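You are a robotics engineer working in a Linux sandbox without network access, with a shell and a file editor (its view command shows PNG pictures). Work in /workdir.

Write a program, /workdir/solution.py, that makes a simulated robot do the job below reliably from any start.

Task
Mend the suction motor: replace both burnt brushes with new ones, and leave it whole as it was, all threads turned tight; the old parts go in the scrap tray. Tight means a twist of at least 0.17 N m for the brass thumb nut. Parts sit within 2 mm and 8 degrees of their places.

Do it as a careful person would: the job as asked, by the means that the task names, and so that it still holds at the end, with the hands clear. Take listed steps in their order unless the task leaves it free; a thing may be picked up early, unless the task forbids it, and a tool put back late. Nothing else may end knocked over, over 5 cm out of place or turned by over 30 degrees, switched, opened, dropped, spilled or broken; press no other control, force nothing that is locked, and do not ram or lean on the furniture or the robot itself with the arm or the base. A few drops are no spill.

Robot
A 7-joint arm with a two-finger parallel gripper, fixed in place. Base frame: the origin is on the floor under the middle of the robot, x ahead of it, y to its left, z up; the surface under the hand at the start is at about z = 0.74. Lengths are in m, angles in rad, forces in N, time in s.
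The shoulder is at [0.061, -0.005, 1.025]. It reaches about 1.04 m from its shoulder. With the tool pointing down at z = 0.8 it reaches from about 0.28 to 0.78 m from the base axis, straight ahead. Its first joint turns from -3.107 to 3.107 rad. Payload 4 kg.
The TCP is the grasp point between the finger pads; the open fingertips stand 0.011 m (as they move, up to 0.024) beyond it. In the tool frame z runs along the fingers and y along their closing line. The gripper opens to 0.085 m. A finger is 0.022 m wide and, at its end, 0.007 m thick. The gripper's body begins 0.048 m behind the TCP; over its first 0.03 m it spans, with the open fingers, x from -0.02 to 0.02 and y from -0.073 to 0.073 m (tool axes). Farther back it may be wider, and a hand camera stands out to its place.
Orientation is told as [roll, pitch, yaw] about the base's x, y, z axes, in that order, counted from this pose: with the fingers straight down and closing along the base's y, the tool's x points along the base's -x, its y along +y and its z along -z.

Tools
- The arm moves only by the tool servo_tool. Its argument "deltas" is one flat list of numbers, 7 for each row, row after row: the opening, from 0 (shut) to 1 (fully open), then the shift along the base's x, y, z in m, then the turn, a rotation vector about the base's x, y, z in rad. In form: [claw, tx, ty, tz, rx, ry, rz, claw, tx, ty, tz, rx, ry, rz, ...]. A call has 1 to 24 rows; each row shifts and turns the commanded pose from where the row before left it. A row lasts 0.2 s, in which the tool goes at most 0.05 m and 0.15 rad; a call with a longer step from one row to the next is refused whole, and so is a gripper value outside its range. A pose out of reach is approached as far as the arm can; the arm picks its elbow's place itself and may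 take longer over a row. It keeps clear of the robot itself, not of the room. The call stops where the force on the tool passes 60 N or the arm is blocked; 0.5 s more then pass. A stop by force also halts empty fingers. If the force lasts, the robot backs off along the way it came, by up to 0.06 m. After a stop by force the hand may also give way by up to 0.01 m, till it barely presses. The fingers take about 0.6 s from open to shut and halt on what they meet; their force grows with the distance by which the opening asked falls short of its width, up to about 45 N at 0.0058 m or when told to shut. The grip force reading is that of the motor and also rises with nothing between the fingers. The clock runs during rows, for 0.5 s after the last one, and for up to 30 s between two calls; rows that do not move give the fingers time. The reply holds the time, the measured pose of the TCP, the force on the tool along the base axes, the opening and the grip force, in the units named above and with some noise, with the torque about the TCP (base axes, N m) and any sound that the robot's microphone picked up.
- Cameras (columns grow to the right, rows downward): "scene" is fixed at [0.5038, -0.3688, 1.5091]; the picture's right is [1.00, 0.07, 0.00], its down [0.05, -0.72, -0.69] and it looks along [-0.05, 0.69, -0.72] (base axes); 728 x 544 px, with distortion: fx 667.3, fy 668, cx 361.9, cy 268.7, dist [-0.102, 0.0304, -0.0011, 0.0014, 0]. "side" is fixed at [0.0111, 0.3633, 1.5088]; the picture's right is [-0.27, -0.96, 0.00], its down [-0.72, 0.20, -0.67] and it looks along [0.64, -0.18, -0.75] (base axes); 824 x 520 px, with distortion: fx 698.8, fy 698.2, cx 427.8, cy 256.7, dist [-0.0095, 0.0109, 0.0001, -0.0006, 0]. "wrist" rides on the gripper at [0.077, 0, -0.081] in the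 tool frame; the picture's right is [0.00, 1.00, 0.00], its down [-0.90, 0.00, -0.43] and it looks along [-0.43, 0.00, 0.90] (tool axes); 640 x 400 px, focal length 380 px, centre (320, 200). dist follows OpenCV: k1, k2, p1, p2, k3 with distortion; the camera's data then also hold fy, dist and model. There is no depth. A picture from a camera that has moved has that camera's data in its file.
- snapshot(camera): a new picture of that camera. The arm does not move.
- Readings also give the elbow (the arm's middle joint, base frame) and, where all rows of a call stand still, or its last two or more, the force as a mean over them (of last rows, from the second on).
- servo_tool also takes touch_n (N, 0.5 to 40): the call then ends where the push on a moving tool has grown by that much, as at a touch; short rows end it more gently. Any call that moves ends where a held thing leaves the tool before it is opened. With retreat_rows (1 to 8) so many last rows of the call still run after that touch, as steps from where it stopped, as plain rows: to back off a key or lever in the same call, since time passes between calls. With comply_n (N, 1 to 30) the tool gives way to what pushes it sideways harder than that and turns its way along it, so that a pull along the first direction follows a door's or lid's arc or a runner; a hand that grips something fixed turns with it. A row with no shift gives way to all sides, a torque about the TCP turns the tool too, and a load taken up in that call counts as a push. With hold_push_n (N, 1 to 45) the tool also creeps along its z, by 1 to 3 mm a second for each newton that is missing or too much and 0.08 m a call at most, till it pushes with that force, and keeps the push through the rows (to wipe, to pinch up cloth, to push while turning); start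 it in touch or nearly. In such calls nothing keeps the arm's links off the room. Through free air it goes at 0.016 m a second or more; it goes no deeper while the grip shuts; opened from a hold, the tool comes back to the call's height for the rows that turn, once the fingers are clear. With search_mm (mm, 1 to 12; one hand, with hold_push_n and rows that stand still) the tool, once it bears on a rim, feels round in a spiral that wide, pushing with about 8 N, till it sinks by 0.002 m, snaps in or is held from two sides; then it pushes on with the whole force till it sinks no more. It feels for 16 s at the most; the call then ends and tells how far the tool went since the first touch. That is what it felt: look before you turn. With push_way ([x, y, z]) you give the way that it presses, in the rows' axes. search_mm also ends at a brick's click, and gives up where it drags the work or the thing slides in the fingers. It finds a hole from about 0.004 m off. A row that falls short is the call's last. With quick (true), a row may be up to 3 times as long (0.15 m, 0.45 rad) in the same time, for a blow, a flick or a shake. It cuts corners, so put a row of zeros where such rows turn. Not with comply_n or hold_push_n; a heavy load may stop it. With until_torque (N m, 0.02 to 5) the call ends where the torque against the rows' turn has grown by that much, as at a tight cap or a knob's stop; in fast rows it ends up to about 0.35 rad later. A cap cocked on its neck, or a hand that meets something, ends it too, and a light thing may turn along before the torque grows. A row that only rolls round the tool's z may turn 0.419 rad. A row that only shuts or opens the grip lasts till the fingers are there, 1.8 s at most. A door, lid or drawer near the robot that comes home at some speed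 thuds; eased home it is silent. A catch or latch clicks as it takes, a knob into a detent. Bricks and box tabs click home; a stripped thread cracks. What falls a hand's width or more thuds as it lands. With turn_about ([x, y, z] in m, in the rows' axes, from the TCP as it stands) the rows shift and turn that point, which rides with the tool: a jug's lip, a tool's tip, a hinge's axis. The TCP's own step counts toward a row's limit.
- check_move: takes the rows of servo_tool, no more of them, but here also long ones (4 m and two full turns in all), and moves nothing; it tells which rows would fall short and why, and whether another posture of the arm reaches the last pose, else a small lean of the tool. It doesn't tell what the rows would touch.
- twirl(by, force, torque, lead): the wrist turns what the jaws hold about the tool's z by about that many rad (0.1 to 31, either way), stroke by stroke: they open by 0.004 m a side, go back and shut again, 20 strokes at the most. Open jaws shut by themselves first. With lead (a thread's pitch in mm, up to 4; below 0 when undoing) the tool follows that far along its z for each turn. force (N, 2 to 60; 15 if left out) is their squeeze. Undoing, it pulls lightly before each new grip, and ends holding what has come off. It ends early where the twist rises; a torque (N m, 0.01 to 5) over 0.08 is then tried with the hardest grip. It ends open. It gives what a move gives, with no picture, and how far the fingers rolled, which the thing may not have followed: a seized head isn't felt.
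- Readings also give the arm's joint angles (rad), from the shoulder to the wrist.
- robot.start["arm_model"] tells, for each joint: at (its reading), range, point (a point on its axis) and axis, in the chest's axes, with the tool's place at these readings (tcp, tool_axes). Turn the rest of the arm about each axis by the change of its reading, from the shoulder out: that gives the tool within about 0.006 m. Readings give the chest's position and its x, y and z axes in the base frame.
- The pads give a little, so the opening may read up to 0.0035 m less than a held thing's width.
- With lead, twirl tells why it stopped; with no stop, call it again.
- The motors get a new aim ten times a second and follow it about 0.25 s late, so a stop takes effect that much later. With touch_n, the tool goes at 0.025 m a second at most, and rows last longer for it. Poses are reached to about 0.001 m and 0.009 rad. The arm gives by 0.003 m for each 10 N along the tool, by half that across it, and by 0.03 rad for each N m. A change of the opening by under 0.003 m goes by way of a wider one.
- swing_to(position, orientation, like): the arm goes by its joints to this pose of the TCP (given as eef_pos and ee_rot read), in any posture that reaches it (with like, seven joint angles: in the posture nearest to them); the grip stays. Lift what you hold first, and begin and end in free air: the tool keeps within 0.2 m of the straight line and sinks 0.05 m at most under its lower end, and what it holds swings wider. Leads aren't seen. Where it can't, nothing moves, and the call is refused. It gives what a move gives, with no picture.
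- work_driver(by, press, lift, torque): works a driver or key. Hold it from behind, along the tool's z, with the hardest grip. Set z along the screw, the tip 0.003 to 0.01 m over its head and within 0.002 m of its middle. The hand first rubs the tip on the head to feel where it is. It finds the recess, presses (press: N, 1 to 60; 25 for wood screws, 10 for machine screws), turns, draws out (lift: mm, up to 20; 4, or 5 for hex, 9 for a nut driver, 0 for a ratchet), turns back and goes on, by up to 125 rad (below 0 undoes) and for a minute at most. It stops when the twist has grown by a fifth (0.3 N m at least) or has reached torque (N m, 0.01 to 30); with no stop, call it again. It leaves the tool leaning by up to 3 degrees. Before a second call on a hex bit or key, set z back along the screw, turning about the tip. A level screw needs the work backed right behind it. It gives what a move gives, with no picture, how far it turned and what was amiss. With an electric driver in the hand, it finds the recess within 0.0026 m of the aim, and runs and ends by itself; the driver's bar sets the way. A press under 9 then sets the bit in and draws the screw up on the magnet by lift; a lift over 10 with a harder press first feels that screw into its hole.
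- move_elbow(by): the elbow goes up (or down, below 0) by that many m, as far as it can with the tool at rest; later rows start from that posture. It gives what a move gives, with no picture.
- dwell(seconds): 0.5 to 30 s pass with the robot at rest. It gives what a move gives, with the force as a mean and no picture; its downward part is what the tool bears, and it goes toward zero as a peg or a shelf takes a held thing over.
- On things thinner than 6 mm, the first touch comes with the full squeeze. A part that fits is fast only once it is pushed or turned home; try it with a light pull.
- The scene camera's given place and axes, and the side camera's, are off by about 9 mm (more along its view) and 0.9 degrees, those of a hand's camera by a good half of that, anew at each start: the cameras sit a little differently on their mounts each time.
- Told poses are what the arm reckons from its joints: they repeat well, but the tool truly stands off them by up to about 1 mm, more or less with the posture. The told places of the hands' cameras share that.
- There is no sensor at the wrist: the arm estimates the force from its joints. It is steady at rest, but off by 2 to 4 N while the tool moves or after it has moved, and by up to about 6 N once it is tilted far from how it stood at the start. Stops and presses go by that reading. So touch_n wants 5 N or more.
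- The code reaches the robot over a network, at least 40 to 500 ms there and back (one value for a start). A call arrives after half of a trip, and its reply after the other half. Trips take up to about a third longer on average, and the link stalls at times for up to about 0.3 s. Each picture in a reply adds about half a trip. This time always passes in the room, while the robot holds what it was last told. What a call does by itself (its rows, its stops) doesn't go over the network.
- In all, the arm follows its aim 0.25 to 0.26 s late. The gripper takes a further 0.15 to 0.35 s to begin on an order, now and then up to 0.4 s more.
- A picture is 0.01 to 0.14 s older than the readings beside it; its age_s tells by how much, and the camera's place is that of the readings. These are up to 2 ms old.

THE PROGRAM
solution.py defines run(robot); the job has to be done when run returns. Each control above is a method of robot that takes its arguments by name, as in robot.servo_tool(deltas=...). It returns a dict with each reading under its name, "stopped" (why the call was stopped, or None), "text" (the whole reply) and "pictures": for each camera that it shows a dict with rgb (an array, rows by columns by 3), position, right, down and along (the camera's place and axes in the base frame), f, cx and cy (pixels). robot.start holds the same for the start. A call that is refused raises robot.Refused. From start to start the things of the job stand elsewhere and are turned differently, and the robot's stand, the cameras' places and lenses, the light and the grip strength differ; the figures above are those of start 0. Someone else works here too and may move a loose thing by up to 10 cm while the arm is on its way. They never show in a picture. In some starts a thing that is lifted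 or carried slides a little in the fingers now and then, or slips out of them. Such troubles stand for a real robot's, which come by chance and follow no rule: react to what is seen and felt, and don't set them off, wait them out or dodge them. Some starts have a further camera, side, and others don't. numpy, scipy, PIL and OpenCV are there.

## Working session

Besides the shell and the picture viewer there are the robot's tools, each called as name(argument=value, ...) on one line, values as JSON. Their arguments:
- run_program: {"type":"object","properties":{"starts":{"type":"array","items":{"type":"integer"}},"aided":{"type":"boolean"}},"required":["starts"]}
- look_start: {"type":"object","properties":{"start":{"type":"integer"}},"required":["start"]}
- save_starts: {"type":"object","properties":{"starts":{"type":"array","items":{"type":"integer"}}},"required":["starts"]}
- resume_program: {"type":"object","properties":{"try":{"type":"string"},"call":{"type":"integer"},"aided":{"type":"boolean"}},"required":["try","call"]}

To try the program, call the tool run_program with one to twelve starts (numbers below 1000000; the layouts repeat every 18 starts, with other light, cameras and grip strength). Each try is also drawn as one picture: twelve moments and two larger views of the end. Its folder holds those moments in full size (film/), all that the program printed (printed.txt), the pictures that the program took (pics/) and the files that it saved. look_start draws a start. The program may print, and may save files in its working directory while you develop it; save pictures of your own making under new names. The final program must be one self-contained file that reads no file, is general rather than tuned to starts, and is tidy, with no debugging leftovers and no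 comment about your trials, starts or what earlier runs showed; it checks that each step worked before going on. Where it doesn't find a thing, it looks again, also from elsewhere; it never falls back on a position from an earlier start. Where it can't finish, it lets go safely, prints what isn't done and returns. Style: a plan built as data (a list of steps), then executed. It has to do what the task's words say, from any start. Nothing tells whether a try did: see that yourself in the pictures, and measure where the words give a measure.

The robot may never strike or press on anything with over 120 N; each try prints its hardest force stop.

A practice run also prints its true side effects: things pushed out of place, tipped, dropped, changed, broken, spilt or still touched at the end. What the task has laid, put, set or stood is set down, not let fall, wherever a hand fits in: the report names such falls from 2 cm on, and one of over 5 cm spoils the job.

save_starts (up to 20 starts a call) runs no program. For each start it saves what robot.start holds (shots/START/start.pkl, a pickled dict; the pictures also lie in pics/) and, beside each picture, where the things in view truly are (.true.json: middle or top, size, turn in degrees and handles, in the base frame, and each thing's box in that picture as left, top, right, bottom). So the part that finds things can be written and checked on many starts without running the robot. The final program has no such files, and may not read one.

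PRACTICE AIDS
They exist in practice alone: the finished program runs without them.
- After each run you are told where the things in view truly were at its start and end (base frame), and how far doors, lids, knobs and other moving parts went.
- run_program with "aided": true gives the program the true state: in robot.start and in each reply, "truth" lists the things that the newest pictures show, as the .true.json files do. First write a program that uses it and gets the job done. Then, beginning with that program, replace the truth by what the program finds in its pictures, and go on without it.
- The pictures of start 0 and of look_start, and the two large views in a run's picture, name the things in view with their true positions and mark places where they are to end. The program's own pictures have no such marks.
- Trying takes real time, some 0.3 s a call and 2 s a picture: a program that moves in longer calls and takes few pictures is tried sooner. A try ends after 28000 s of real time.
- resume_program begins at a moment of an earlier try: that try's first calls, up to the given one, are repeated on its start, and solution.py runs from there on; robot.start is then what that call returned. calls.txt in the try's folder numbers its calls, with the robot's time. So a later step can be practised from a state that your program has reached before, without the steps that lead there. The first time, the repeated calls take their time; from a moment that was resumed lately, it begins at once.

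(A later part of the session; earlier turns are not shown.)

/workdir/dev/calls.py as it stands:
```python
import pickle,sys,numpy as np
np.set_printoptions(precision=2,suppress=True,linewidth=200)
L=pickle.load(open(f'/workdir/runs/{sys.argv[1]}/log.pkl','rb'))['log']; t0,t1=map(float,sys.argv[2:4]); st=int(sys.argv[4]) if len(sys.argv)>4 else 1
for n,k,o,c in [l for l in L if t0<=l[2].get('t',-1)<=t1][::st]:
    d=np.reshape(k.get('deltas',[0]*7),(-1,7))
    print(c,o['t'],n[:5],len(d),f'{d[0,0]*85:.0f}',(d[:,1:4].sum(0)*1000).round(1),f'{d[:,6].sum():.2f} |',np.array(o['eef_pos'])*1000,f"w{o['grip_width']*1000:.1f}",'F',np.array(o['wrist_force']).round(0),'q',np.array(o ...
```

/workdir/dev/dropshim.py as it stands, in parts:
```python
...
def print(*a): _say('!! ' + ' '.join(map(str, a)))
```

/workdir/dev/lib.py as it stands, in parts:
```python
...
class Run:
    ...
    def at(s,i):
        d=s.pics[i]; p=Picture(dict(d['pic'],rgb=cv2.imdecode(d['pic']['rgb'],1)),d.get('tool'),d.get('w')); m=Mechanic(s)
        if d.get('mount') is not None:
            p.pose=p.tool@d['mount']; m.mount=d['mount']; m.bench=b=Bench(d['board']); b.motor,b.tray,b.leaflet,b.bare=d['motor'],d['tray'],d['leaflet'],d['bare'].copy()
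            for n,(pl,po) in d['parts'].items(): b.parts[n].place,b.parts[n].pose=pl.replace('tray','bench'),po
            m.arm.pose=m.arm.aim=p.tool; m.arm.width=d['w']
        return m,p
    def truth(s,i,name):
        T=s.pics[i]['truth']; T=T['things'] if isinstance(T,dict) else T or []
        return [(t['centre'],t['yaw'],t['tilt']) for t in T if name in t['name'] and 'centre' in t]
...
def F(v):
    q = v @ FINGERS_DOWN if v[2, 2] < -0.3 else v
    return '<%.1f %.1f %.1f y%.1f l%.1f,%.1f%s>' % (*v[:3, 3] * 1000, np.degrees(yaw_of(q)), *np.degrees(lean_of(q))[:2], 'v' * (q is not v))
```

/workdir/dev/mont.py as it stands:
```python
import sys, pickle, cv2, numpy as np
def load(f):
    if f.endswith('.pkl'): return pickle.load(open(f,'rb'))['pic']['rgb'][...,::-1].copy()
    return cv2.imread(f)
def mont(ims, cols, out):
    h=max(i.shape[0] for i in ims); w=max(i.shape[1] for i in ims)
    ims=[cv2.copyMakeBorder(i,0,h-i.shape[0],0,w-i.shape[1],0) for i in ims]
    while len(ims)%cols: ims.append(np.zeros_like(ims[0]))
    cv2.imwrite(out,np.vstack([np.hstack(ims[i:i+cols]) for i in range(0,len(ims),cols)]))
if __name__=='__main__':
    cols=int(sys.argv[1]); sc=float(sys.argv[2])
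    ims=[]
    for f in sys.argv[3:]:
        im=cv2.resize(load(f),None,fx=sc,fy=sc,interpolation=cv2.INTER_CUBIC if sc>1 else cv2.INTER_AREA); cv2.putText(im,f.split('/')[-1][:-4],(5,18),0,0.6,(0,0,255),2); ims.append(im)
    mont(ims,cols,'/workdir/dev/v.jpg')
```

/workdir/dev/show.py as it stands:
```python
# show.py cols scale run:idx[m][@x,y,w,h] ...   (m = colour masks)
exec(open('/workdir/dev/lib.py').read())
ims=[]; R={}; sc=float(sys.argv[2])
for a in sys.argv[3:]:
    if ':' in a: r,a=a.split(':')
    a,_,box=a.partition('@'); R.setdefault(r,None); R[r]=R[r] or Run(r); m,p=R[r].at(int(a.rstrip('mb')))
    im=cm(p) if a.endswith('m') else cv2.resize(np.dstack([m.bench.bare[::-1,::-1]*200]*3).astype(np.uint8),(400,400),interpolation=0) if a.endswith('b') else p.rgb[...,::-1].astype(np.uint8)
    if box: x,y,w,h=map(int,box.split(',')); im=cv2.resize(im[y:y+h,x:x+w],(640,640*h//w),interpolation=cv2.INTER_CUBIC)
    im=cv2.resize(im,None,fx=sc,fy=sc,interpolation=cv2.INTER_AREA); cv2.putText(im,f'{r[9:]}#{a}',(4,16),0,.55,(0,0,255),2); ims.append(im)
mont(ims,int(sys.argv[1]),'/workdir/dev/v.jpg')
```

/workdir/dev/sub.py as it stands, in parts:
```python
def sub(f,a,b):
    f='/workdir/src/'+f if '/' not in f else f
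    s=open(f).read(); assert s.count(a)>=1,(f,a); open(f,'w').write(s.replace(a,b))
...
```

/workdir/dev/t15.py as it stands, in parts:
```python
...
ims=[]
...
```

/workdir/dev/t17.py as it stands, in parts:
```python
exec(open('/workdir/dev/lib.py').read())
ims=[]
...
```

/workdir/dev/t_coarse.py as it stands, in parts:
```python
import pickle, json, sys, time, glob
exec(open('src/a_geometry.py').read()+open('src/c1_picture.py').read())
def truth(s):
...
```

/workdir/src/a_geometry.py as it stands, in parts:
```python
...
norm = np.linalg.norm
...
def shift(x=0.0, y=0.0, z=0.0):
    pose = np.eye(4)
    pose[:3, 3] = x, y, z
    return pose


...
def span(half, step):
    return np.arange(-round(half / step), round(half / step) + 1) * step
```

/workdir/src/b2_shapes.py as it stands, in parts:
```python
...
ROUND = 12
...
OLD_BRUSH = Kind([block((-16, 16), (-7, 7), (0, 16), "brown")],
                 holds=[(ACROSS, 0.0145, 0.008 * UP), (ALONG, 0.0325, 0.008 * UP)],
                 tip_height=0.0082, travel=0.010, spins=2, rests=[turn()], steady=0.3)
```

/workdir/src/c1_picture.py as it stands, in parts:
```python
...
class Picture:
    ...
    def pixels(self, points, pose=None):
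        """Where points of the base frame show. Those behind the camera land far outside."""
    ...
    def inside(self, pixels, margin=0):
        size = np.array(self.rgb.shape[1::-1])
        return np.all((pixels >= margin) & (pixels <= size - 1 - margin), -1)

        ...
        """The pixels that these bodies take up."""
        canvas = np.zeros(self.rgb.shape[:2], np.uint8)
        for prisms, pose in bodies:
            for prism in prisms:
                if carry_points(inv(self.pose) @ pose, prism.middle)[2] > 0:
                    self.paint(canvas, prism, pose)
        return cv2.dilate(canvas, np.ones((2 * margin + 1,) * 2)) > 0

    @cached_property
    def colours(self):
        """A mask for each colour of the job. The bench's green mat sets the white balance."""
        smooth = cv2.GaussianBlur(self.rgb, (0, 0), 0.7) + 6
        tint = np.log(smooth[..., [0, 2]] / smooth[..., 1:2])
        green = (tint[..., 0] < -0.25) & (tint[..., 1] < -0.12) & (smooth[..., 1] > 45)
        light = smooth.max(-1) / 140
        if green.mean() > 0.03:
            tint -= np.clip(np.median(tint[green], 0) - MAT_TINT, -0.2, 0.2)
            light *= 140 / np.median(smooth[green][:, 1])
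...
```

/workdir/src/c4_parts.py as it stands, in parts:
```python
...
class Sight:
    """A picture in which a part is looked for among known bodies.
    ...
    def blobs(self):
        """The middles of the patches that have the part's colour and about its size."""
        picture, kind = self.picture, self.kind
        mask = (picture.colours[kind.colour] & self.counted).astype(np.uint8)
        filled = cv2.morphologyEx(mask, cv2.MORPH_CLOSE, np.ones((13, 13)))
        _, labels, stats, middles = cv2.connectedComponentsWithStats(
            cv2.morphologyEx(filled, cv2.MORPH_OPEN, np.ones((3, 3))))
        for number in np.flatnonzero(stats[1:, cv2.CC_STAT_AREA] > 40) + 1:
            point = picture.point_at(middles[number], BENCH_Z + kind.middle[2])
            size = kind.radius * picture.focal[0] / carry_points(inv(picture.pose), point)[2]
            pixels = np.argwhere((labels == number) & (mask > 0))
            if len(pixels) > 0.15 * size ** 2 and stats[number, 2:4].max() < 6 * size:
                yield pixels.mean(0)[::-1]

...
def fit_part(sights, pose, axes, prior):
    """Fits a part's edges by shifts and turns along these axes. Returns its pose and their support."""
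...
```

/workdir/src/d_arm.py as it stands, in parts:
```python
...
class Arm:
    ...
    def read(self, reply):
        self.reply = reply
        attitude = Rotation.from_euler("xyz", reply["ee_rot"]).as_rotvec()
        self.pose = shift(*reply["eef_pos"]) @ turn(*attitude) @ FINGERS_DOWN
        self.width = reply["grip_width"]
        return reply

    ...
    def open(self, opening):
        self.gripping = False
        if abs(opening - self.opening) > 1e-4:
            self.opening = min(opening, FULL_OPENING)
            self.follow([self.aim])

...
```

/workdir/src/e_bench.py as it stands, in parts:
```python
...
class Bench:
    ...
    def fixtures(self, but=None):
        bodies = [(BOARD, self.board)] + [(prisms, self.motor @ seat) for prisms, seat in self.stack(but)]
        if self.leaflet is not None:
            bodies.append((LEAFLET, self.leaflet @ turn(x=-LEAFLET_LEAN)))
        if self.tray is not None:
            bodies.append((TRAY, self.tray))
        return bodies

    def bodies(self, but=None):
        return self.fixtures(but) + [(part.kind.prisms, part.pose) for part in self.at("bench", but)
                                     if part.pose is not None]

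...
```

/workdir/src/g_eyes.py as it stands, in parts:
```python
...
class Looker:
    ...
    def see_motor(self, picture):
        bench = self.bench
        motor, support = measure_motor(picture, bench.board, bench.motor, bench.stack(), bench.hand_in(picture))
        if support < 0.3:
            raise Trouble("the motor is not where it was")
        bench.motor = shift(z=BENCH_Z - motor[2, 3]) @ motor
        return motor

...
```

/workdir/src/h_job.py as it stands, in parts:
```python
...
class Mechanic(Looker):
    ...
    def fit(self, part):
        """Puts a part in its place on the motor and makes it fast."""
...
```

View /workdir/dev/v.jpg

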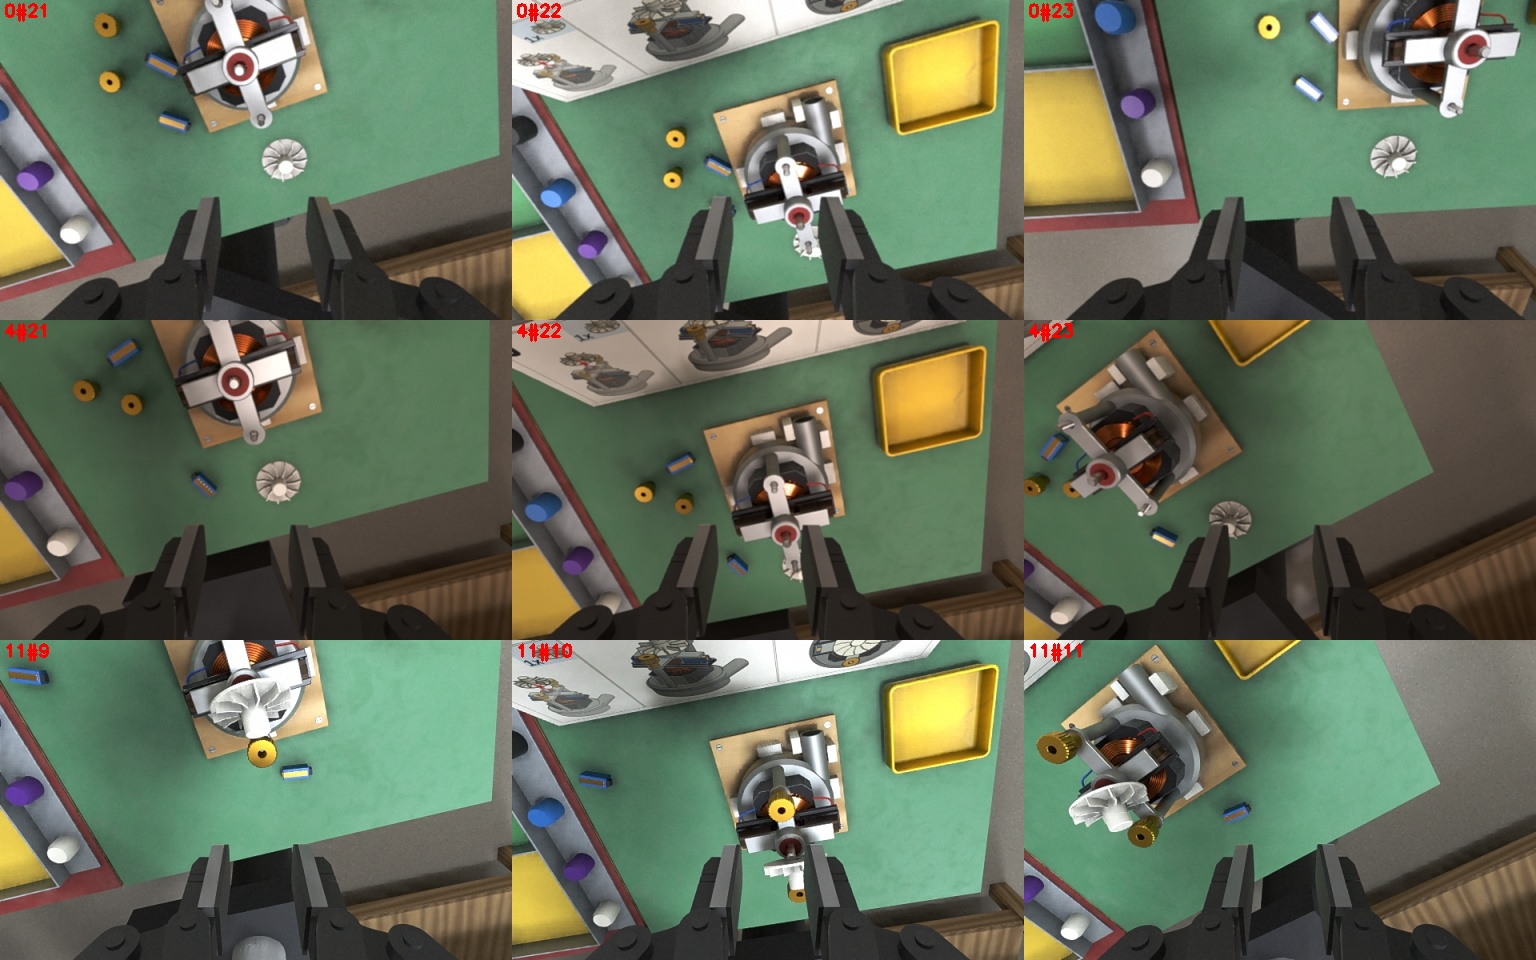

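```bash
cd /workdir && cat > dev/t18.py <<'E'
exec(open('/workdir/dev/lib.py').read())
def sup(m,part,p):
    try: motor=m.see_motor(p)
    except Trouble: return 'nomotor'
    seat, sight = motor @ part.seat, Sight(p, part.kind, m.bench.fixtures(part))
    prior = [0.001, 0.001, 0, 0, 0, 0.02 * (part.kind.spins != ROUND)]
    pose, support = max((fit_part([sight], seat @ shift(x=off), motor, prior) for off in span(0.002, 0.002)), key=lambda fit: fit[1][0])
    return '%.2f %.1f'%(support[0], 1000*norm((pose-seat)[:3,3]))
for name,js,part in (('021_start0',[21,22,23],'bracket'),('021_start4',[21,22,23],'bracket'),('021_start0',[21,22,23,19],'fan'),('021_start11',[9,10,11],'fan'),('021_start14',range(22,34),'bracket')):
    R=Run(name)
    for j in js:
        m,p=R.at(j)
        if m.bench.parts[part].place=='bench': print(name,j,part,R.pics[j]['who'][-1],sup(m,m.bench.parts[part],p))
E
python3 dev/t18.py; for r in 021_start28:405:470 021_start33:520:580; do IFS=: read a b c <<< $r; echo $a; awk -v b=$b -v c=$c '$1>=b && $1<=c' runs/$a/trace.txt | cut -c1-110 | grep -v 'identified  -> 0\.[0-2]' | head -30; done
```

```text
021_start0 21 bracket look_round 0.89 0.3
021_start0 22 bracket look_round 0.89 0.2
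021_start0 23 bracket look_round 0.88 0.5
021_start4 21 bracket look_round 0.92 0.6
021_start4 22 bracket look_round 0.86 0.6
021_start4 23 bracket look_round 0.89 0.6
021_start0 21 fan look_round 0.44 1.9
021_start0 22 fan look_round 0.37 0.2
021_start0 23 fan look_round 0.17 0.2
021_start0 19 fan take_out 0.26 1.8
021_start11 9 fan look_round 0.59 0.6
021_start11 10 fan look_round 0.56 0.5
021_start11 11 fan look_round 0.48 0.1
021_start14 22 bracket set_down nomotor
021_start14 23 bracket take_out 0.42 1.9
021_start14 24 bracket lift 0.39 2.1
021_start14 25 bracket look_into_tray 0.54 2.0
021_start14 26 bracket set_down 0.00 2.0
021_start14 27 bracket take_out 0.32 2.4
021_start14 28 bracket lift 0.26 0.3
021_start14 29 bracket look_into_tray 0.50 2.3
021_start14 30 bracket set_down 0.00 2.0
021_start14 31 bracket pick_up 0.00 2.0
021_start14 32 bracket lift 0.00 2.0
021_start14 33 bracket put_in 0.43 0.3
021_start28
 418.1 pic#33 call 182 look_round w=36.1 elbow 1.44
 420.5 pic#34 call 184 look_round w=36.1 elbow 1.28
 420.5 identified  -> 0.32 <332.6 383.8 758.9 y-80.4 l-15.5,-6.6v>
 420.5 identified  -> 0.38 <304.9 367.2 756.0 y88.1 l0.0,0.0v> cpu1.8
 420.5 identified  -> 0.30 <231.5 244.4 729.3 y126.7 l12.1,-17.0>
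 420.5 see_anywhere  -> False cpu16.4
 420.5 !! Trouble with 'lift the end bracket off': the part is not to be seen
 420.5 !! Trouble with 'lift the end bracket off': lost
 420.5 !! Trouble with 'lift the end bracket off': lost
 420.5 !! Trouble with 'lift the end bracket off': lost
 420.5 !! Trouble with 'lift the end bracket off': lost
 420.5 !! Trouble with 'lift the end bracket off': lost
 420.5 !! Trouble with 'lift the end bracket off': lost
 420.5 == let go safely
 438.0 == lift the first burnt brush out
 443.5 pic#35 call 189 take_out w=23.9 elbow 1.31
 443.5 measure_motor  -> <605.3 238.9 740.1 y-44.8 l0.0,0.0> 0.84
 445.9 feel <628.9 215.5 866.3 y135.2 l0.0,0.0v><629.3 215.6 866.1 y135.3 l0.1,0.1v>  -> True
 449.2 feel <628.9 215.5 879.3 y135.1 l0.0,0.0v><629.1 215.6 879.7 y135.3 l0.2,0.0v>  -> True
 449.2 pic#36 call 194 lift w=14.1 elbow 1.30
 449.2 measure_held  -> 0.74 <-0.3 0.0 32.6 y-179.9 l-0.0,0.4v>
 449.2 == lay the first burnt brush in the scrap tray
 453.7 pic#37 call 197 look_into_tray w=14.1 elbow 1.21
 453.7 find_tray <776.2 148.9 740.0 y137.1 l0.0,0.0> <0.8 132.0 0.0 y0.5 l0.0,0.0> -> 
 453.7 measure_held  -> 0.80 <-1.5 -0.2 33.1 y-179.7 l-0.1,0.5v>
 453.7 choose_slot  -> <788.7 138.2 777.1 y-132.6 l0.2,-2.8v>
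 460.6 feel <788.7 138.2 774.1 y-132.6 l0.2,-2.8v><788.8 138.2 777.5 y-132.5 l0.1,-3.1v>  -> False
 463.1 pic#38 call 203 set_down w=23.9 elbow 1.12
 463.1 see_loose <790.4 137.8 744.3 y48.5 l0.5,-3.5> -> 
 463.1 == lift the second burnt brush out
021_start33
 520.2 pic#41 call 213 look_round w=24.1 elbow 1.40
 523.9 pic#42 call 215 look_round w=24.1 elbow 1.35
 529.1 pic#43 call 217 look_round w=24.1 elbow 1.26
 529.1 identified  -> 0.40 <665.4 446.9 744.1 y38.9 l0.0,0.0>
 529.1 see_anywhere  -> False
 532.4 pic#44 call 219 look_round w=24.1 elbow 1.24
 535.5 pic#45 call 221 look_round w=24.1 elbow 1.38
 535.5 identified  -> 0.40 <665.4 446.9 744.1 y38.9 l0.0,0.0>
 535.5 identified  -> 0.41 <377.3 210.2 810.3 y-46.5 l0.0,0.0>
 535.5 identified  -> 0.35 <428.0 140.2 801.2 y-59.1 l0.0,0.0>
 535.5 see_anywhere  -> False
 535.5 !! Trouble with 'lay the first burnt brush in the scrap tray': the part is not to be seen
 535.5 !! Trouble with 'lay the first burnt brush in the scrap tray': lost
 535.5 !! Trouble with 'lay the first burnt brush in the scrap tray': lost
 535.5 !! Trouble with 'lay the first burnt brush in the scrap tray': lost
 535.5 !! Trouble with 'lay the first burnt brush in the scrap tray': lost
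 535.5 !! Trouble with 'lay the first burnt brush in the scrap tray': lost
 535.5 !! Trouble with 'lay the first burnt brush in the scrap tray': lost
 535.5 == let go safely
 539.3 == lift the second burnt brush out
 545.0 pic#46 call 225 take_out w=24.1 elbow 1.27
 545.0 measure_motor  -> <570.8 414.7 740.8 y-45.0 l0.0,0.0> 0.89
 548.7 feel <547.2 438.3 867.0 y135.0 l0.0,0.0v><546.4 438.4 867.2 y135.2 l0.2,-0.2v>  -> True
 552.5 feel <547.2 438.3 880.0 y135.0 l0.0,-0.0v><547.3 438.3 880.7 y134.7 l0.2,-0.2v>  -> True
 552.5 pic#47 call 230 lift w=14.1 elbow 1.26
 552.5 measure_held  -> 0.63 <0.1 -0.2 33.0 y0.2 l-0.1,0.0v>
 552.5 == lay the second burnt brush in the scrap tray
 555.1    DRILL drop at row 12/13
 559.0    call 232 [0.7487, 0.3273, 0.9593] heard: thud
 560.5 !! Trouble with 'lay the second burnt brush in the scrap tray': the part slipped out of the fingers
```

```bash
cd /workdir && grep -n 'look_round' runs/021_start28/trace.txt | head -1; grep 'look_round' runs/021_start33/trace.txt | awk '$1>470 && $1<536 {printf $2" "}'; python3 dev/show.py 4 0.6 021_start28:21 22 23 24 25 26 27 28 021_start33:35 36 37 38 39 40 43 44
```

```text
76: 363.7 pic#21 call 158 look_round w=36.1 elbow 1.31
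pic#32 pic#33 pic#34 pic#35 pic#36 pic#37 pic#38 pic#39 pic#40 pic#41 pic#42 pic#43 pic#44 pic#45 
```

View /workdir/dev/v.jpg

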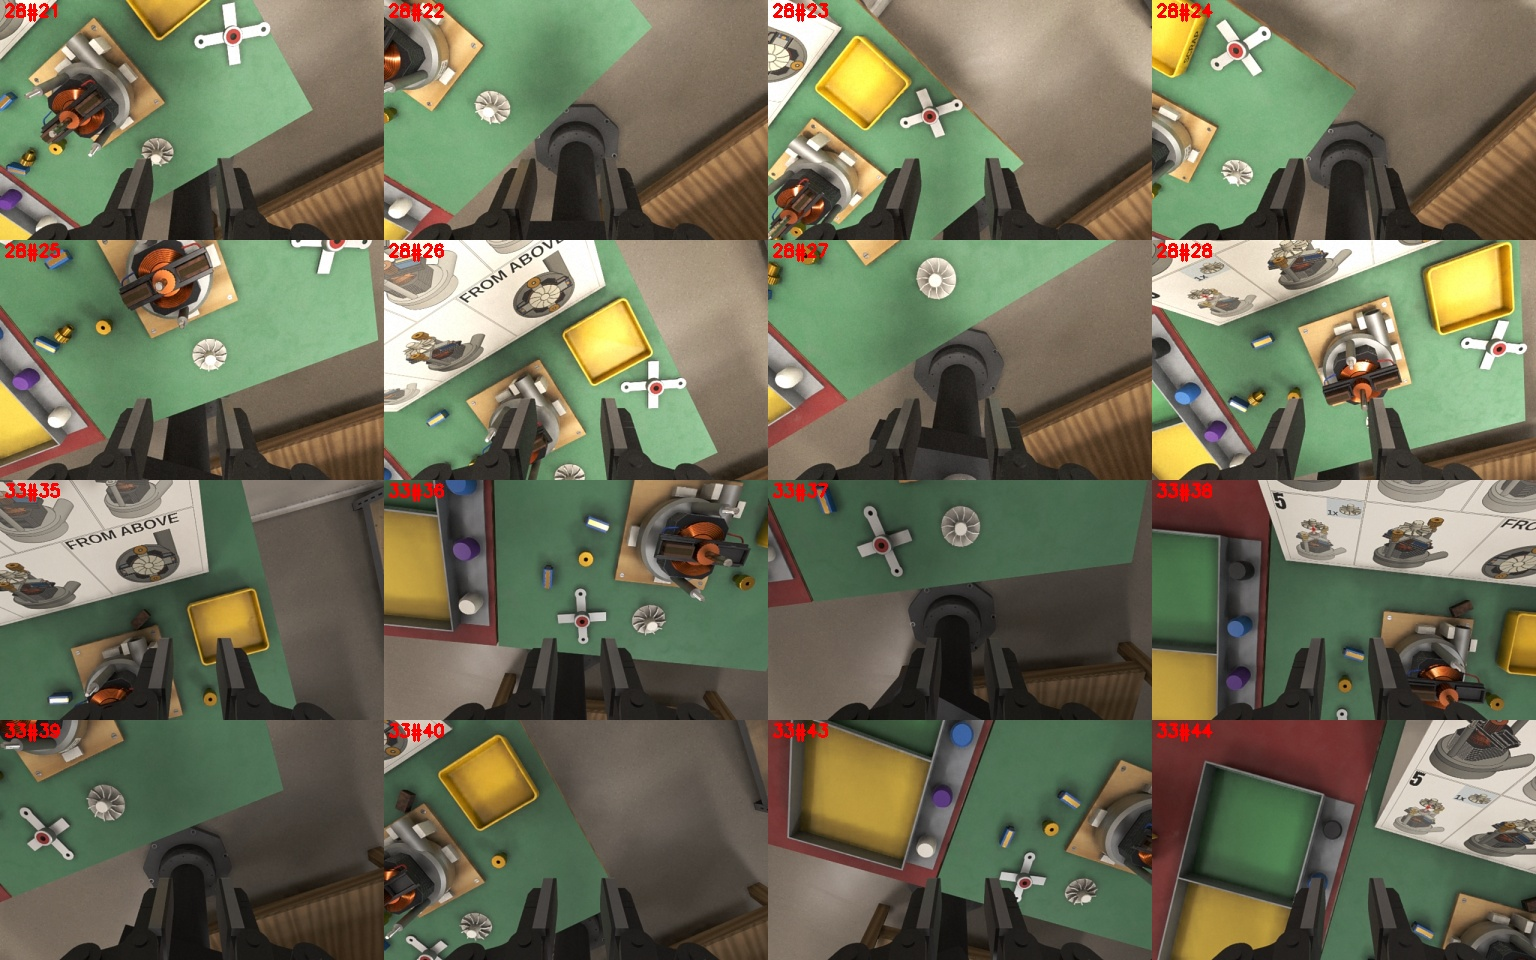

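```bash
cd /workdir && cat dev/t13.py dev/t15.py dev/cases15.sh; python3 - <<'E'
exec(open('/workdir/dev/lib.py').read())
R=Run('021_start33'); ims=[]
for j in (32,33,34,35,38,40,41,42):
    m,p=R.at(j); q=p.pixels(np.array(R.truth(35,'burnt')[0][0] if 0 else [0.678,0.451,0.748])).astype(int)
    if not p.inside(q,10): continue
    s=Sight(p,OLD_BRUSH,m.bench.bodies())
    im=p.rgb[...,::-1].astype(np.uint8); mk=np.dstack([p.colours['brown']*255]*2+[~s.counted*255]).astype(np.uint8)
    print(j,p.rgb[q[1]-2:q[1]+3,q[0]-2:q[0]+3].mean((0,1)), np.median(p.rgb[p.colours['mat']],0), np.median(p.rgb[p.colours['wood']],0))
    for a in (im,mk): ims.append(cv2.resize(cv2.getRectSubPix(a,(120,120),(float(q[0]),float(q[1]))),None,fx=2,fy=2))
mont(ims,6,'/workdir/dev/v.jpg')
E
```

```text
# t13.py 'RUN:i0:i1:x,y,z(motor frame mm)' ... : crops + masks round a point, in the n nearest views
exec(open('/workdir/dev/lib.py').read())
ims=[]; n=int(sys.argv[1])
for a in sys.argv[2:]:
    r,i0,i1,P=a.split(':'); R=Run(r); V=[]
    for i in range(int(i0),int(i1)):
        m,p=R.at(i); c=carry_points(m.bench.motor,np.array(eval(P))/1000); px=p.pixels(c)
        if p.inside(px,50) and not hidden(c[None],p.pose[:3,3],p.fingers+[(MOTOR,m.bench.motor)])[0]: V.append((norm(c-p.pose[:3,3]),i,p,px.astype(int)))
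    for d,i,p,c in (sorted(V,key=lambda v:v[0])*n)[:n]:
        w=np.s_[c[1]-50:c[1]+50,c[0]-50:c[0]+50]; im=cv2.resize(p.rgb[w][...,::-1].astype(np.uint8),None,fx=2,fy=2,interpolation=cv2.INTER_CUBIC); cv2.putText(im,f'{r[9:]}#{i}',(2,14),0,.45,(0,0,255),1)
        ims+=[im,cv2.resize(cm(p)[w],None,fx=2,fy=2,interpolation=0)]
mont(ims,8,'dev/v.jpg')
# the search (find_anywhere) on the pictures that followed each drop
exec(open('/workdir/dev/lib.py').read())
NM={'nut':'nut','new':'blue','bur':'burnt','fan':'fan','bra':'bracket'}
ims=[]
for a in sys.argv[1:]:
    r,i0,n=a.split(':'); R=Run(r); i0=int(i0); m,_=R.at(i0); b=m.bench; q=b.parts[n]
    idx=[i for i in range(i0,min(i0+22,len(R.pics))) if R.pics[i]['who'][-1] in ('look_round','find') and R.pics[i]['t']<R.pics[i0]['t']+60][:14]
    P=[R.at(i)[1] for i in idx]; T=sum([R.truth(i,NM[n[:3]]) for i in idx],[]); t0=time.time(); out=[]
    for c,po in find_anywhere(P,q.kind,b.bodies(q)):
        if po is None or c<.35: out.append('.'); continue
        mid=carry_points(po,q.kind.middle); t=min(T,key=lambda t:norm(t[0]-mid),default=([9,9,9],0,0)); e=norm(t[0]-mid)
        out.append(f'[{c:.2f} '+(f'err{(mid-t[0])*1000} tilt {np.degrees(norm(lean_of(po))):.0f}/{t[2]:.0f}]' if e<.015 else f'FALSE {(carry_points(inv(b.motor),mid)*1000).round()}]'))
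        if c>.5 or e<.015:
            p=min((p for p in P if p.inside(p.pixels(mid),10) and not hidden(mid[None],p.eye,p.fingers+b.fixtures())[0]),key=lambda p:norm(p.eye-mid),default=P[0]); x=np.clip(p.pixels(mid).astype(int),60,[580,340])
            im=draw((p,p.pose,[(q.kind.prisms,po)],p.fingers),(x[0]-60,x[1]-60,x[0]+60,x[1]+60),1.6); cv2.putText(im,f'{r[9:]} {n[:3]} {c:.2f}',(2,14),0,.45,(0,255,255),1); ims.append(im)
    print(a,len(P),' '.join(out),'cpu %.1f'%(time.time()-t0),flush=True)
mont(ims,7,'dev/v.jpg')
python3 dev/t15.py '020_start4:69:nut 2' '020_start23:67:nut 1' '020_start34:106:nut 1' '020_start6:82:nut 1' '020_start27:27:bracket' '020_start4:25:burnt brush 1' '020_start0:43:burnt brush 2' '020_start11:36:burnt brush 1' '020_start33:41:burnt brush 2' '020_start34:34:burnt brush 2' '020_start23:43:new brush 2' '019_start21:40:new brush 2' '020_start3:9:fan' '020_start33:83:fan' '019_start24:53:nut 1'
33 [65.28 49.8  40.84] [71. 98. 74.] [126.  90.  56.]
35 [52.72 38.8  30.64] [68. 95. 72.] [130.  99.  61.]
38 [60.36 46.52 38.36] [ 71. 100.  74.] [126.  90.  57.]
40 [58.92 46.04 39.44] [ 73. 101.  77.] [83. 64. 44.]
```

View /workdir/dev/v.jpg

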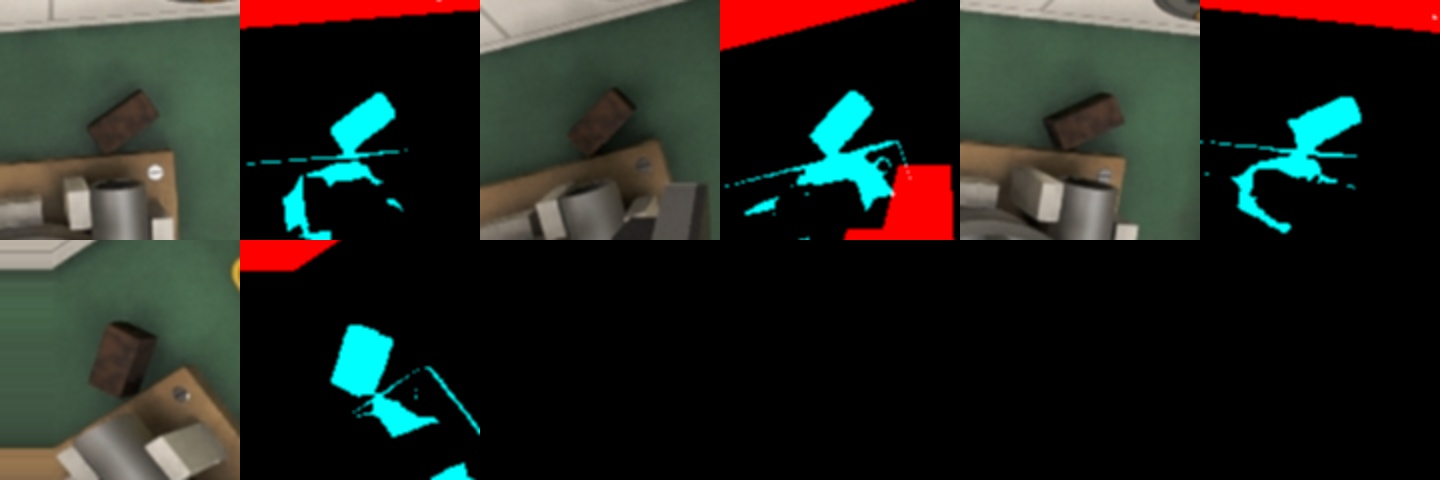

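```bash
cd /workdir && python3 - <<'E'
exec(open('dev/sub.py').read())
sub('c4_parts.py','''        mask = (picture.colours[kind.colour] & self.counted).astype(np.uint8)
        filled = cv2.morphologyEx(mask, cv2.MORPH_CLOSE, np.ones((13, 13)))
        _, labels, stats, middles = cv2.connectedComponentsWithStats(
            cv2.morphologyEx(filled, cv2.MORPH_OPEN, np.ones((3, 3))))
''','''        mask = (picture.colours[kind.colour] & self.counted).astype(np.uint8)
        if kind.colour == "pale":  # as the floor may be
            mask &= picture.mat_outline()
        gap, neck = (13, 3) if len(kind.prisms) > 1 else (3, 9)
        filled = cv2.morphologyEx(mask, cv2.MORPH_CLOSE, np.ones((gap, gap)))
        _, labels, stats, middles = cv2.connectedComponentsWithStats(
            cv2.morphologyEx(filled, cv2.MORPH_OPEN, np.ones((neck, neck))))
''')
sub('c1_picture.py','''    @cached_property
    def colours(self):''','''    def mat_outline(self):
        """The pixels that show the mat or what stands on it."""
        canvas = cv2.erode(self.colours["mat"].astype(np.uint8), np.ones((3, 3)))
        if canvas.any():
            cv2.fillConvexPoly(canvas, cv2.convexHull(cv2.findNonZero(canvas)), 1)
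        return canvas

    @cached_property
    def colours(self):''')
E
cat > dev/t18.py <<'E'
exec(open('/workdir/dev/lib.py').read())
import re
def sup(m,part,p):
    try: motor=m.see_motor(p)
    except Trouble: return 'nomotor'
    seat, sight = motor @ part.seat, Sight(p, part.kind, m.bench.fixtures(part))
    prior = [0.001, 0.001, 0, 0, 0, 0.02 * (part.kind.spins != ROUND)]
    pose, support = max((fit_part([sight], seat @ shift(x=off), motor, prior) for off in span(0.002, 0.002)), key=lambda fit: fit[1][0])
    return '%.2f/%.1f'%(support[0], 1000*norm((pose-seat)[:3,3]))
for d in sys.argv[1:]:
    R=Run(d); out=[]; held=None
    for j,P in enumerate(R.pics):
        h=[n for n,(pl,_) in P.get('parts',{}).items() if pl=='hand']; held=h[0] if h else held
        if P.get('who',[''])[-1]=='fit':
            m,p=R.at(j); out.append(held[:3]+' '+sup(m,m.bench.parts[held],p))
    print(R.name,*out,flush=True)
E
python3 dev/t18.py runs/019* & 
sed -i "s/'019_start24:53:nut 1'/'019_start24:53:nut 1' '021_start28:21:bracket' '021_start33:32:burnt brush 1'/" dev/cases15.sh; bash dev/cases15.sh > /tmp/c15.txt; wait; cut -c1-200 /tmp/c15.txt
```

```text
019_start21 new 0.94/0.1
019_start22 new 0.99/0.2 new 0.97/0.1 bra 0.86/0.3 nut 0.95/0.4 nut 0.95/0.1 fan 0.91/0.1
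019_start24 new 0.99/0.2 new 0.99/0.5 bra 0.88/0.2
019_start26 new 0.92/0.1 new 0.92/0.0 bra 0.86/0.3 nut 0.95/0.5 nut 0.93/0.1 fan 0.89/0.1
019_start28 new 0.90/0.1 new 0.97/0.1 bra 0.85/0.0 nut 0.95/0.3 nut 0.97/0.4 fan 0.92/0.1
019_start29 new 0.95/0.2 new 0.88/0.1 bra 0.86/0.1 nut 0.95/0.3 nut 0.98/0.4 fan 0.91/0.0
019_start30 new 0.95/0.4 new 0.92/0.1 bra 0.82/0.1 nut 0.92/0.3 nut 0.95/0.1 fan 0.89/0.0
019_start32 new 0.96/0.2 new 0.95/0.3 bra 0.86/0.3 nut 0.96/0.3 nut 0.93/0.1 fan 0.95/0.1
019_start33 new 0.95/0.4 new 0.94/0.6 bra 0.85/0.2 nut 0.96/0.4 nut 0.96/0.1 fan 0.91/0.1
019_start35 new 0.99/0.5 new 0.98/0.4 bra 0.88/0.2 nut 0.99/0.4 nut 0.96/0.5 fan 0.97/0.1
019_start36 new 0.78/0.7 new 0.74/0.2 bra 0.77/0.1
019_start37 new 0.98/0.2 new 0.87/0.1 bra 0.84/0.3 nut 0.95/0.4 nut 0.95/0.1 fan 0.87/0.0
020_start4:69:nut 2 14 [0.74 err[ 0.35 -0.37  0.43] tilt 0/0] . . cpu 2.0
020_start23:67:nut 1 14 [0.81 err[ 0.58 -0.11  0.99] tilt 0/0] . . . . cpu 2.3
020_start34:106:nut 1 14 . [0.80 err[0.15 0.82 0.52] tilt 0/0] . cpu 2.2
020_start6:82:nut 1 14 [0.89 err[0.08 0.   0.76] tilt 0/0] cpu 2.0
020_start27:27:bracket 14 [0.80 err[ 0.11 -0.64 -0.14] tilt 13/14] . . . cpu 5.1
020_start4:25:burnt brush 1 14 [0.80 err[-0.23  0.49 -0.84] tilt 0/90] . . . . cpu 1.2
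020_start0:43:burnt brush 2 14 [0.88 err[-1.02 -1.2  -1.87] tilt 0/0] [0.42 FALSE [48. 73. 13.]] [0.49 FALSE [-31.  46.  17.]] . . . . . [0.48 FALSE [-415. -191.   11.]] . . . [0.40 FALSE [-328. -116.
020_start11:36:burnt brush 1 14 [0.82 err[ 0.66  1.33 -1.98] tilt 0/0] . . [0.57 FALSE [-54.  34.  41.]] [0.42 FALSE [  24. -248.   61.]] . . [0.43 FALSE [-6. 72. 75.]] cpu 2.1
020_start33:41:burnt brush 2 14 [0.81 err[ 0.79 -0.25  0.18] tilt 0/0] . [0.84 err[ 0.29  0.17 -1.08] tilt 0/90] . . [0.37 FALSE [ 158. -362.  134.]] [0.50 FALSE [  84. -283.  126.]] [0.43 FALSE [   7
020_start34:34:burnt brush 2 14 [0.76 err[0.65 0.46 1.19] tilt 0/0] . [0.52 FALSE [-31.  46.  18.]] . . [0.44 FALSE [40. 78. 12.]] . [0.39 FALSE [ 54. -34.  38.]] cpu 2.0
020_start23:43:new brush 2 14 [0.83 err[-1.47  1.5   0.43] tilt 0/0] [0.46 FALSE [-308.   42.   24.]] [0.36 FALSE [-297.  -45.   38.]] [0.38 FALSE [-33.  18.  77.]] cpu 5.2
019_start21:40:new brush 2 14 [0.41 FALSE [-309.  -38.   31.]] [0.49 FALSE [-306.   44.   26.]] . cpu 4.4
020_start3:9:fan 14  cpu 0.5
020_start33:83:fan 14 . . cpu 1.5
019_start24:53:nut 1 14 [0.38 FALSE [-142.   -0.   20.]] . [0.43 FALSE [-309. -147.   22.]] . . . cpu 2.5
021_start28:21:bracket 14 [0.87 err[-0.71  0.18  0.28] tilt 0/0] . . cpu 4.2
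021_start33:32:burnt brush 1 14 [0.51 FALSE [-39.  30.  10.]] [0.77 err[ 0.06 -0.44  0.25] tilt 0/90] [0.38 FALSE [71. 23. 36.]] . [0.50 FALSE [-213. -279.  165.]] . [0.44 FALSE [   2. -288.  159.]] c
```

```bash
cd /workdir && for a in 021_start3 021_start25; do echo $a; n=$(grep -n 'did not shut' runs/$a/trace.txt | head -1 | cut -d: -f1); sed -n "$((n-12)),$((n+60))p" runs/$a/trace.txt | grep -v -e 'identified  -> 0\.[0-5]' -e look_round -e 'anywhere  -> False' | cut -c1-150 | head -32; done
```

```text
021_start3
 645.1 identified  -> 0.78 <628.3 343.5 741.6 y11.9 l0.0,0.0>
 645.1 see_anywhere <628.3 343.5 741.6 y11.9 l0.0,0.0> -> True
 645.1 choose_grasp  -> <630.4 333.6 776.8 y101.9 l11.7,2.5v> 0.0325 cpu4.0
 656.2 pic#78 call 357 pick_up w=42.0 elbow 1.24
 656.2 see_loose <628.2 342.6 741.6 y11.4 l0.0,0.0> -> 
 656.2 choose_grasp  -> <630.2 332.7 776.8 y101.4 l11.8,2.4v> 0.0325 cpu3.6
 662.3 feel <630.2 332.7 776.8 y101.4 l11.8,2.4v><630.5 332.5 776.5 y101.5 l12.0,2.3v>  -> True
 664.4    call 360 [0.6313, 0.3328, 0.7785] stopped in row 1: the held thing left the tool; the commanded pose is now the measured one
 665.5 !! Trouble with 'lay the second burnt brush in the scrap tray': the fingers did not shut on the part
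 696.9 identified  -> 0.65 <634.7 347.0 740.7 y-162.5 l0.0,0.0>
 696.9 see_anywhere <634.7 347.0 740.7 y-162.5 l0.0,0.0> -> True
 696.9 choose_grasp  -> <637.8 337.4 775.9 y-72.5 l11.4,3.6v> 0.0325 cpu4.0
 706.2 pic#91 call 389 pick_up w=41.7 elbow 1.23
 706.2 identified  -> 0.82 <634.8 346.6 740.0 y-160.5 l0.0,0.0>
 706.2 see_loose <634.8 346.6 740.0 y-160.5 l0.0,0.0> -> 
 706.2 choose_grasp  -> <637.6 347.4 773.8 y-70.5 l-3.1,9.9v> 0.0325 cpu1.9
 712.8 pic#92 call 393 pick_up w=41.7 elbow 1.11
 712.8 identified  -> 0.86 <634.8 346.9 740.0 y18.6 l0.0,0.0>
 712.8 see_loose <634.8 346.9 740.0 y-161.4 l0.0,0.0> -> 
 712.8 choose_grasp  -> <638.0 337.3 775.2 y-71.4 l11.4,3.8v> 0.0325 cpu3.2
 720.8 pic#93 call 397 pick_up w=41.7 elbow 1.23
 720.8 identified  -> 0.80 <635.0 346.6 740.0 y19.3 l0.0,0.0>
 720.8 see_loose <635.0 346.6 740.0 y-160.7 l0.0,0.0> -> 
 720.8 choose_grasp  -> <638.4 337.0 775.2 y-70.7 l11.3,4.0v> 0.0325 cpu2.7
 726.2 feel <638.4 337.0 775.2 y-70.7 l11.3,4.0v><638.7 337.0 775.1 y-70.7 l11.3,4.3v>  -> True
021_start25
 473.9 identified  -> 0.71 <739.9 219.7 742.9 y-101.1 l0.0,0.0>
 473.9 see_anywhere <739.9 219.7 742.9 y-101.1 l0.0,0.0> -> True
 473.9 choose_grasp  -> <742.1 210.0 781.5 y76.2 l26.9,6.1v> 0.0145 cpu3.9
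 485.6 pic#30 call 185 pick_up w=23.9 elbow 1.13
 485.6 identified  -> 0.74 <740.6 222.4 740.0 y-100.3 l0.0,0.0>
 485.6 see_loose <740.1 218.9 742.9 y-100.4 l0.0,0.0> -> 
 485.6 choose_grasp  -> <742.4 209.3 781.5 y77.0 l26.8,6.5v> 0.0145 cpu4.3
 493.6 feel <742.4 209.3 781.5 y77.0 l26.8,6.5v><742.8 209.5 781.7 y77.0 l27.0,6.5v>  -> True
 496.7 !! Trouble with 'lay the first burnt brush in the scrap tray': the fingers did not shut on the part
 508.7 identified  -> 0.74 <732.6 224.7 741.6 y79.8 l0.0,0.0>
 508.7 see_anywhere <732.6 224.7 741.6 y79.8 l0.0,0.0> -> True
 508.7 !! Trouble with 'lay the first burnt brush in the scrap tray': there is no room for the hand round the part
 520.5 identified  -> 0.79 <733.3 224.9 744.3 y82.1 l0.0,0.0>
 520.5 see_anywhere <733.3 224.9 744.3 y82.1 l0.0,0.0> -> True
 520.5 !! Trouble with 'lay the first burnt brush in the scrap tray': there is no room for the hand round the part
 532.6 identified  -> 0.72 <732.6 224.7 742.5 y81.5 l0.0,0.0>
 532.6 see_anywhere <732.6 224.7 742.5 y81.5 l0.0,0.0> -> True
 532.6 !! Trouble with 'lay the first burnt brush in the scrap tray': there is no room for the hand round the part
 544.6 identified  -> 0.76 <732.2 224.6 742.7 y-100.9 l0.0,0.0>
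 544.6 see_anywhere <732.2 224.6 742.7 y-100.9 l0.0,0.0> -> True
 544.6 !! Trouble with 'lay the first burnt brush in the scrap tray': there is no room for the hand round the part
 567.2 identified  -> 0.75 <732.0 225.1 743.7 y-100.2 l0.0,0.0>
 567.2 see_anywhere <732.0 225.1 743.7 y-100.2 l0.0,0.0> -> True
 567.2 !! Trouble with 'lay the first burnt brush in the scrap tray': there is no room for the hand round the part
```

```bash
cd /workdir && python3 dev/show.py 3 0.7 021_start3:78 91 021_start25:30; python3 dev/calls.py 021_start3 660 666;  python3 dev/calls.py 021_start3 724 732; python3 dev/calls.py 021_start25 492 497; python3 - <<'E'
exec(open('/workdir/dev/lib.py').read())
for r,j in (('021_start3',78),('021_start3',91),('021_start25',30)):
    R=Run(r); m,p=R.at(j); print(R.truth(j,'burnt'),F(m.bench.tray))
E
```

```text
358 661.1 servo 2 42 [ -0.1  -0.9 -34.2] -0.01 | [629.8 332.3 787.5] w42.0 F [-2.  0. -1.] q [ 0.34  1.03 -0.56 -1.51] e1.23 
359 662.3 servo 3 42 [  0.1   0.1 -10.6] 0.00 | [630.5 332.5 776.5] w42.0 F [-0. -0. -0.] q [ 0.33  1.03 -0.57 -1.51] e1.23 
360 664.4 servo 1 0 [0. 0. 0.] 0.00 | [631.3 332.8 778.5] w0.0 F [-1.  0.  0.] q [ 0.34  1.02 -0.56 -1.51] e1.23 stopped in row 1: the held thing left the too
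361 665.5 servo 1 42 [0. 0. 0.] 0.00 | [631.4 332.5 778. ] w41.7 F [-3. -0.  0.] q [ 0.34  1.02 -0.56 -1.51] e1.23 
398 725.0 servo 2 42 [  0.3  -0.3 -34.5] 0.01 | [638.4 336.3 785.5] w41.7 F [-3.  0. -1.] q [-0.31  0.89  0.08  1.42] e1.21 
399 726.2 servo 3 42 [  0.    0.2 -10.5] 0.00 | [638.7 337.  775.1] w41.7 F [-2.  1. -0.] q [-0.31  0.89  0.08  1.43] e1.20 
400 727.9 servo 1 0 [0. 0. 0.] 0.00 | [638.4 337.  775.5] w31.9 F [-1.  0. -1.] q [-0.31  0.9   0.08  1.43] e1.21 
401 729.9 servo 7 0 [ 0.  0. 13.] 0.00 | [639.2 337.4 788.8] w31.9 F [-3. -0. -2.] q [-0.31  0.89  0.08  1.42] e1.21 
186 492.2 servo 2 23 [  0.3  -0.8 -37.6] 0.01 | [742.4 209.4 788.3] w23.9 F [ 0. -1. -0.] q [-0.33  0.39 -0.16 -1.9 ] e1.11 
187 493.6 servo 2 23 [ 0.   0.  -7.1] 0.00 | [742.8 209.5 781.7] w23.9 F [ 2. -1. -0.] q [-0.33  0.4  -0.16 -1.89] e1.11 
188 495.2 servo 1 0 [0. 0. 0.] 0.00 | [742.9 209.2 783.5] w0.0 F [ 3. -3.  2.] q [-0.33  0.4  -0.16 -1.89] e1.11 
189 496.7 servo 1 23 [0. 0. 0.] 0.00 | [742.3 209.3 781.3] w23.9 F [ 0. -2. -3.] q [-0.33  0.4  -0.16 -1.89] e1.11 
[([0.719, 0.274, 0.751], -137.0, 90), ([0.629, 0.343, 0.748], -166.0, 0)] <706.5 286.4 740.0 y132.8 l0.0,0.0>
[([0.719, 0.274, 0.751], -137.0, 90), ([0.635, 0.347, 0.748], -161.0, 0)] <706.5 286.4 740.0 y132.8 l0.0,0.0>
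[([0.74, 0.22, 0.751], 80.0, 90), ([0.583, 0.332, 0.842], 135.0, 0)] <774.0 215.6 740.0 y132.9 l0.0,0.0>
```

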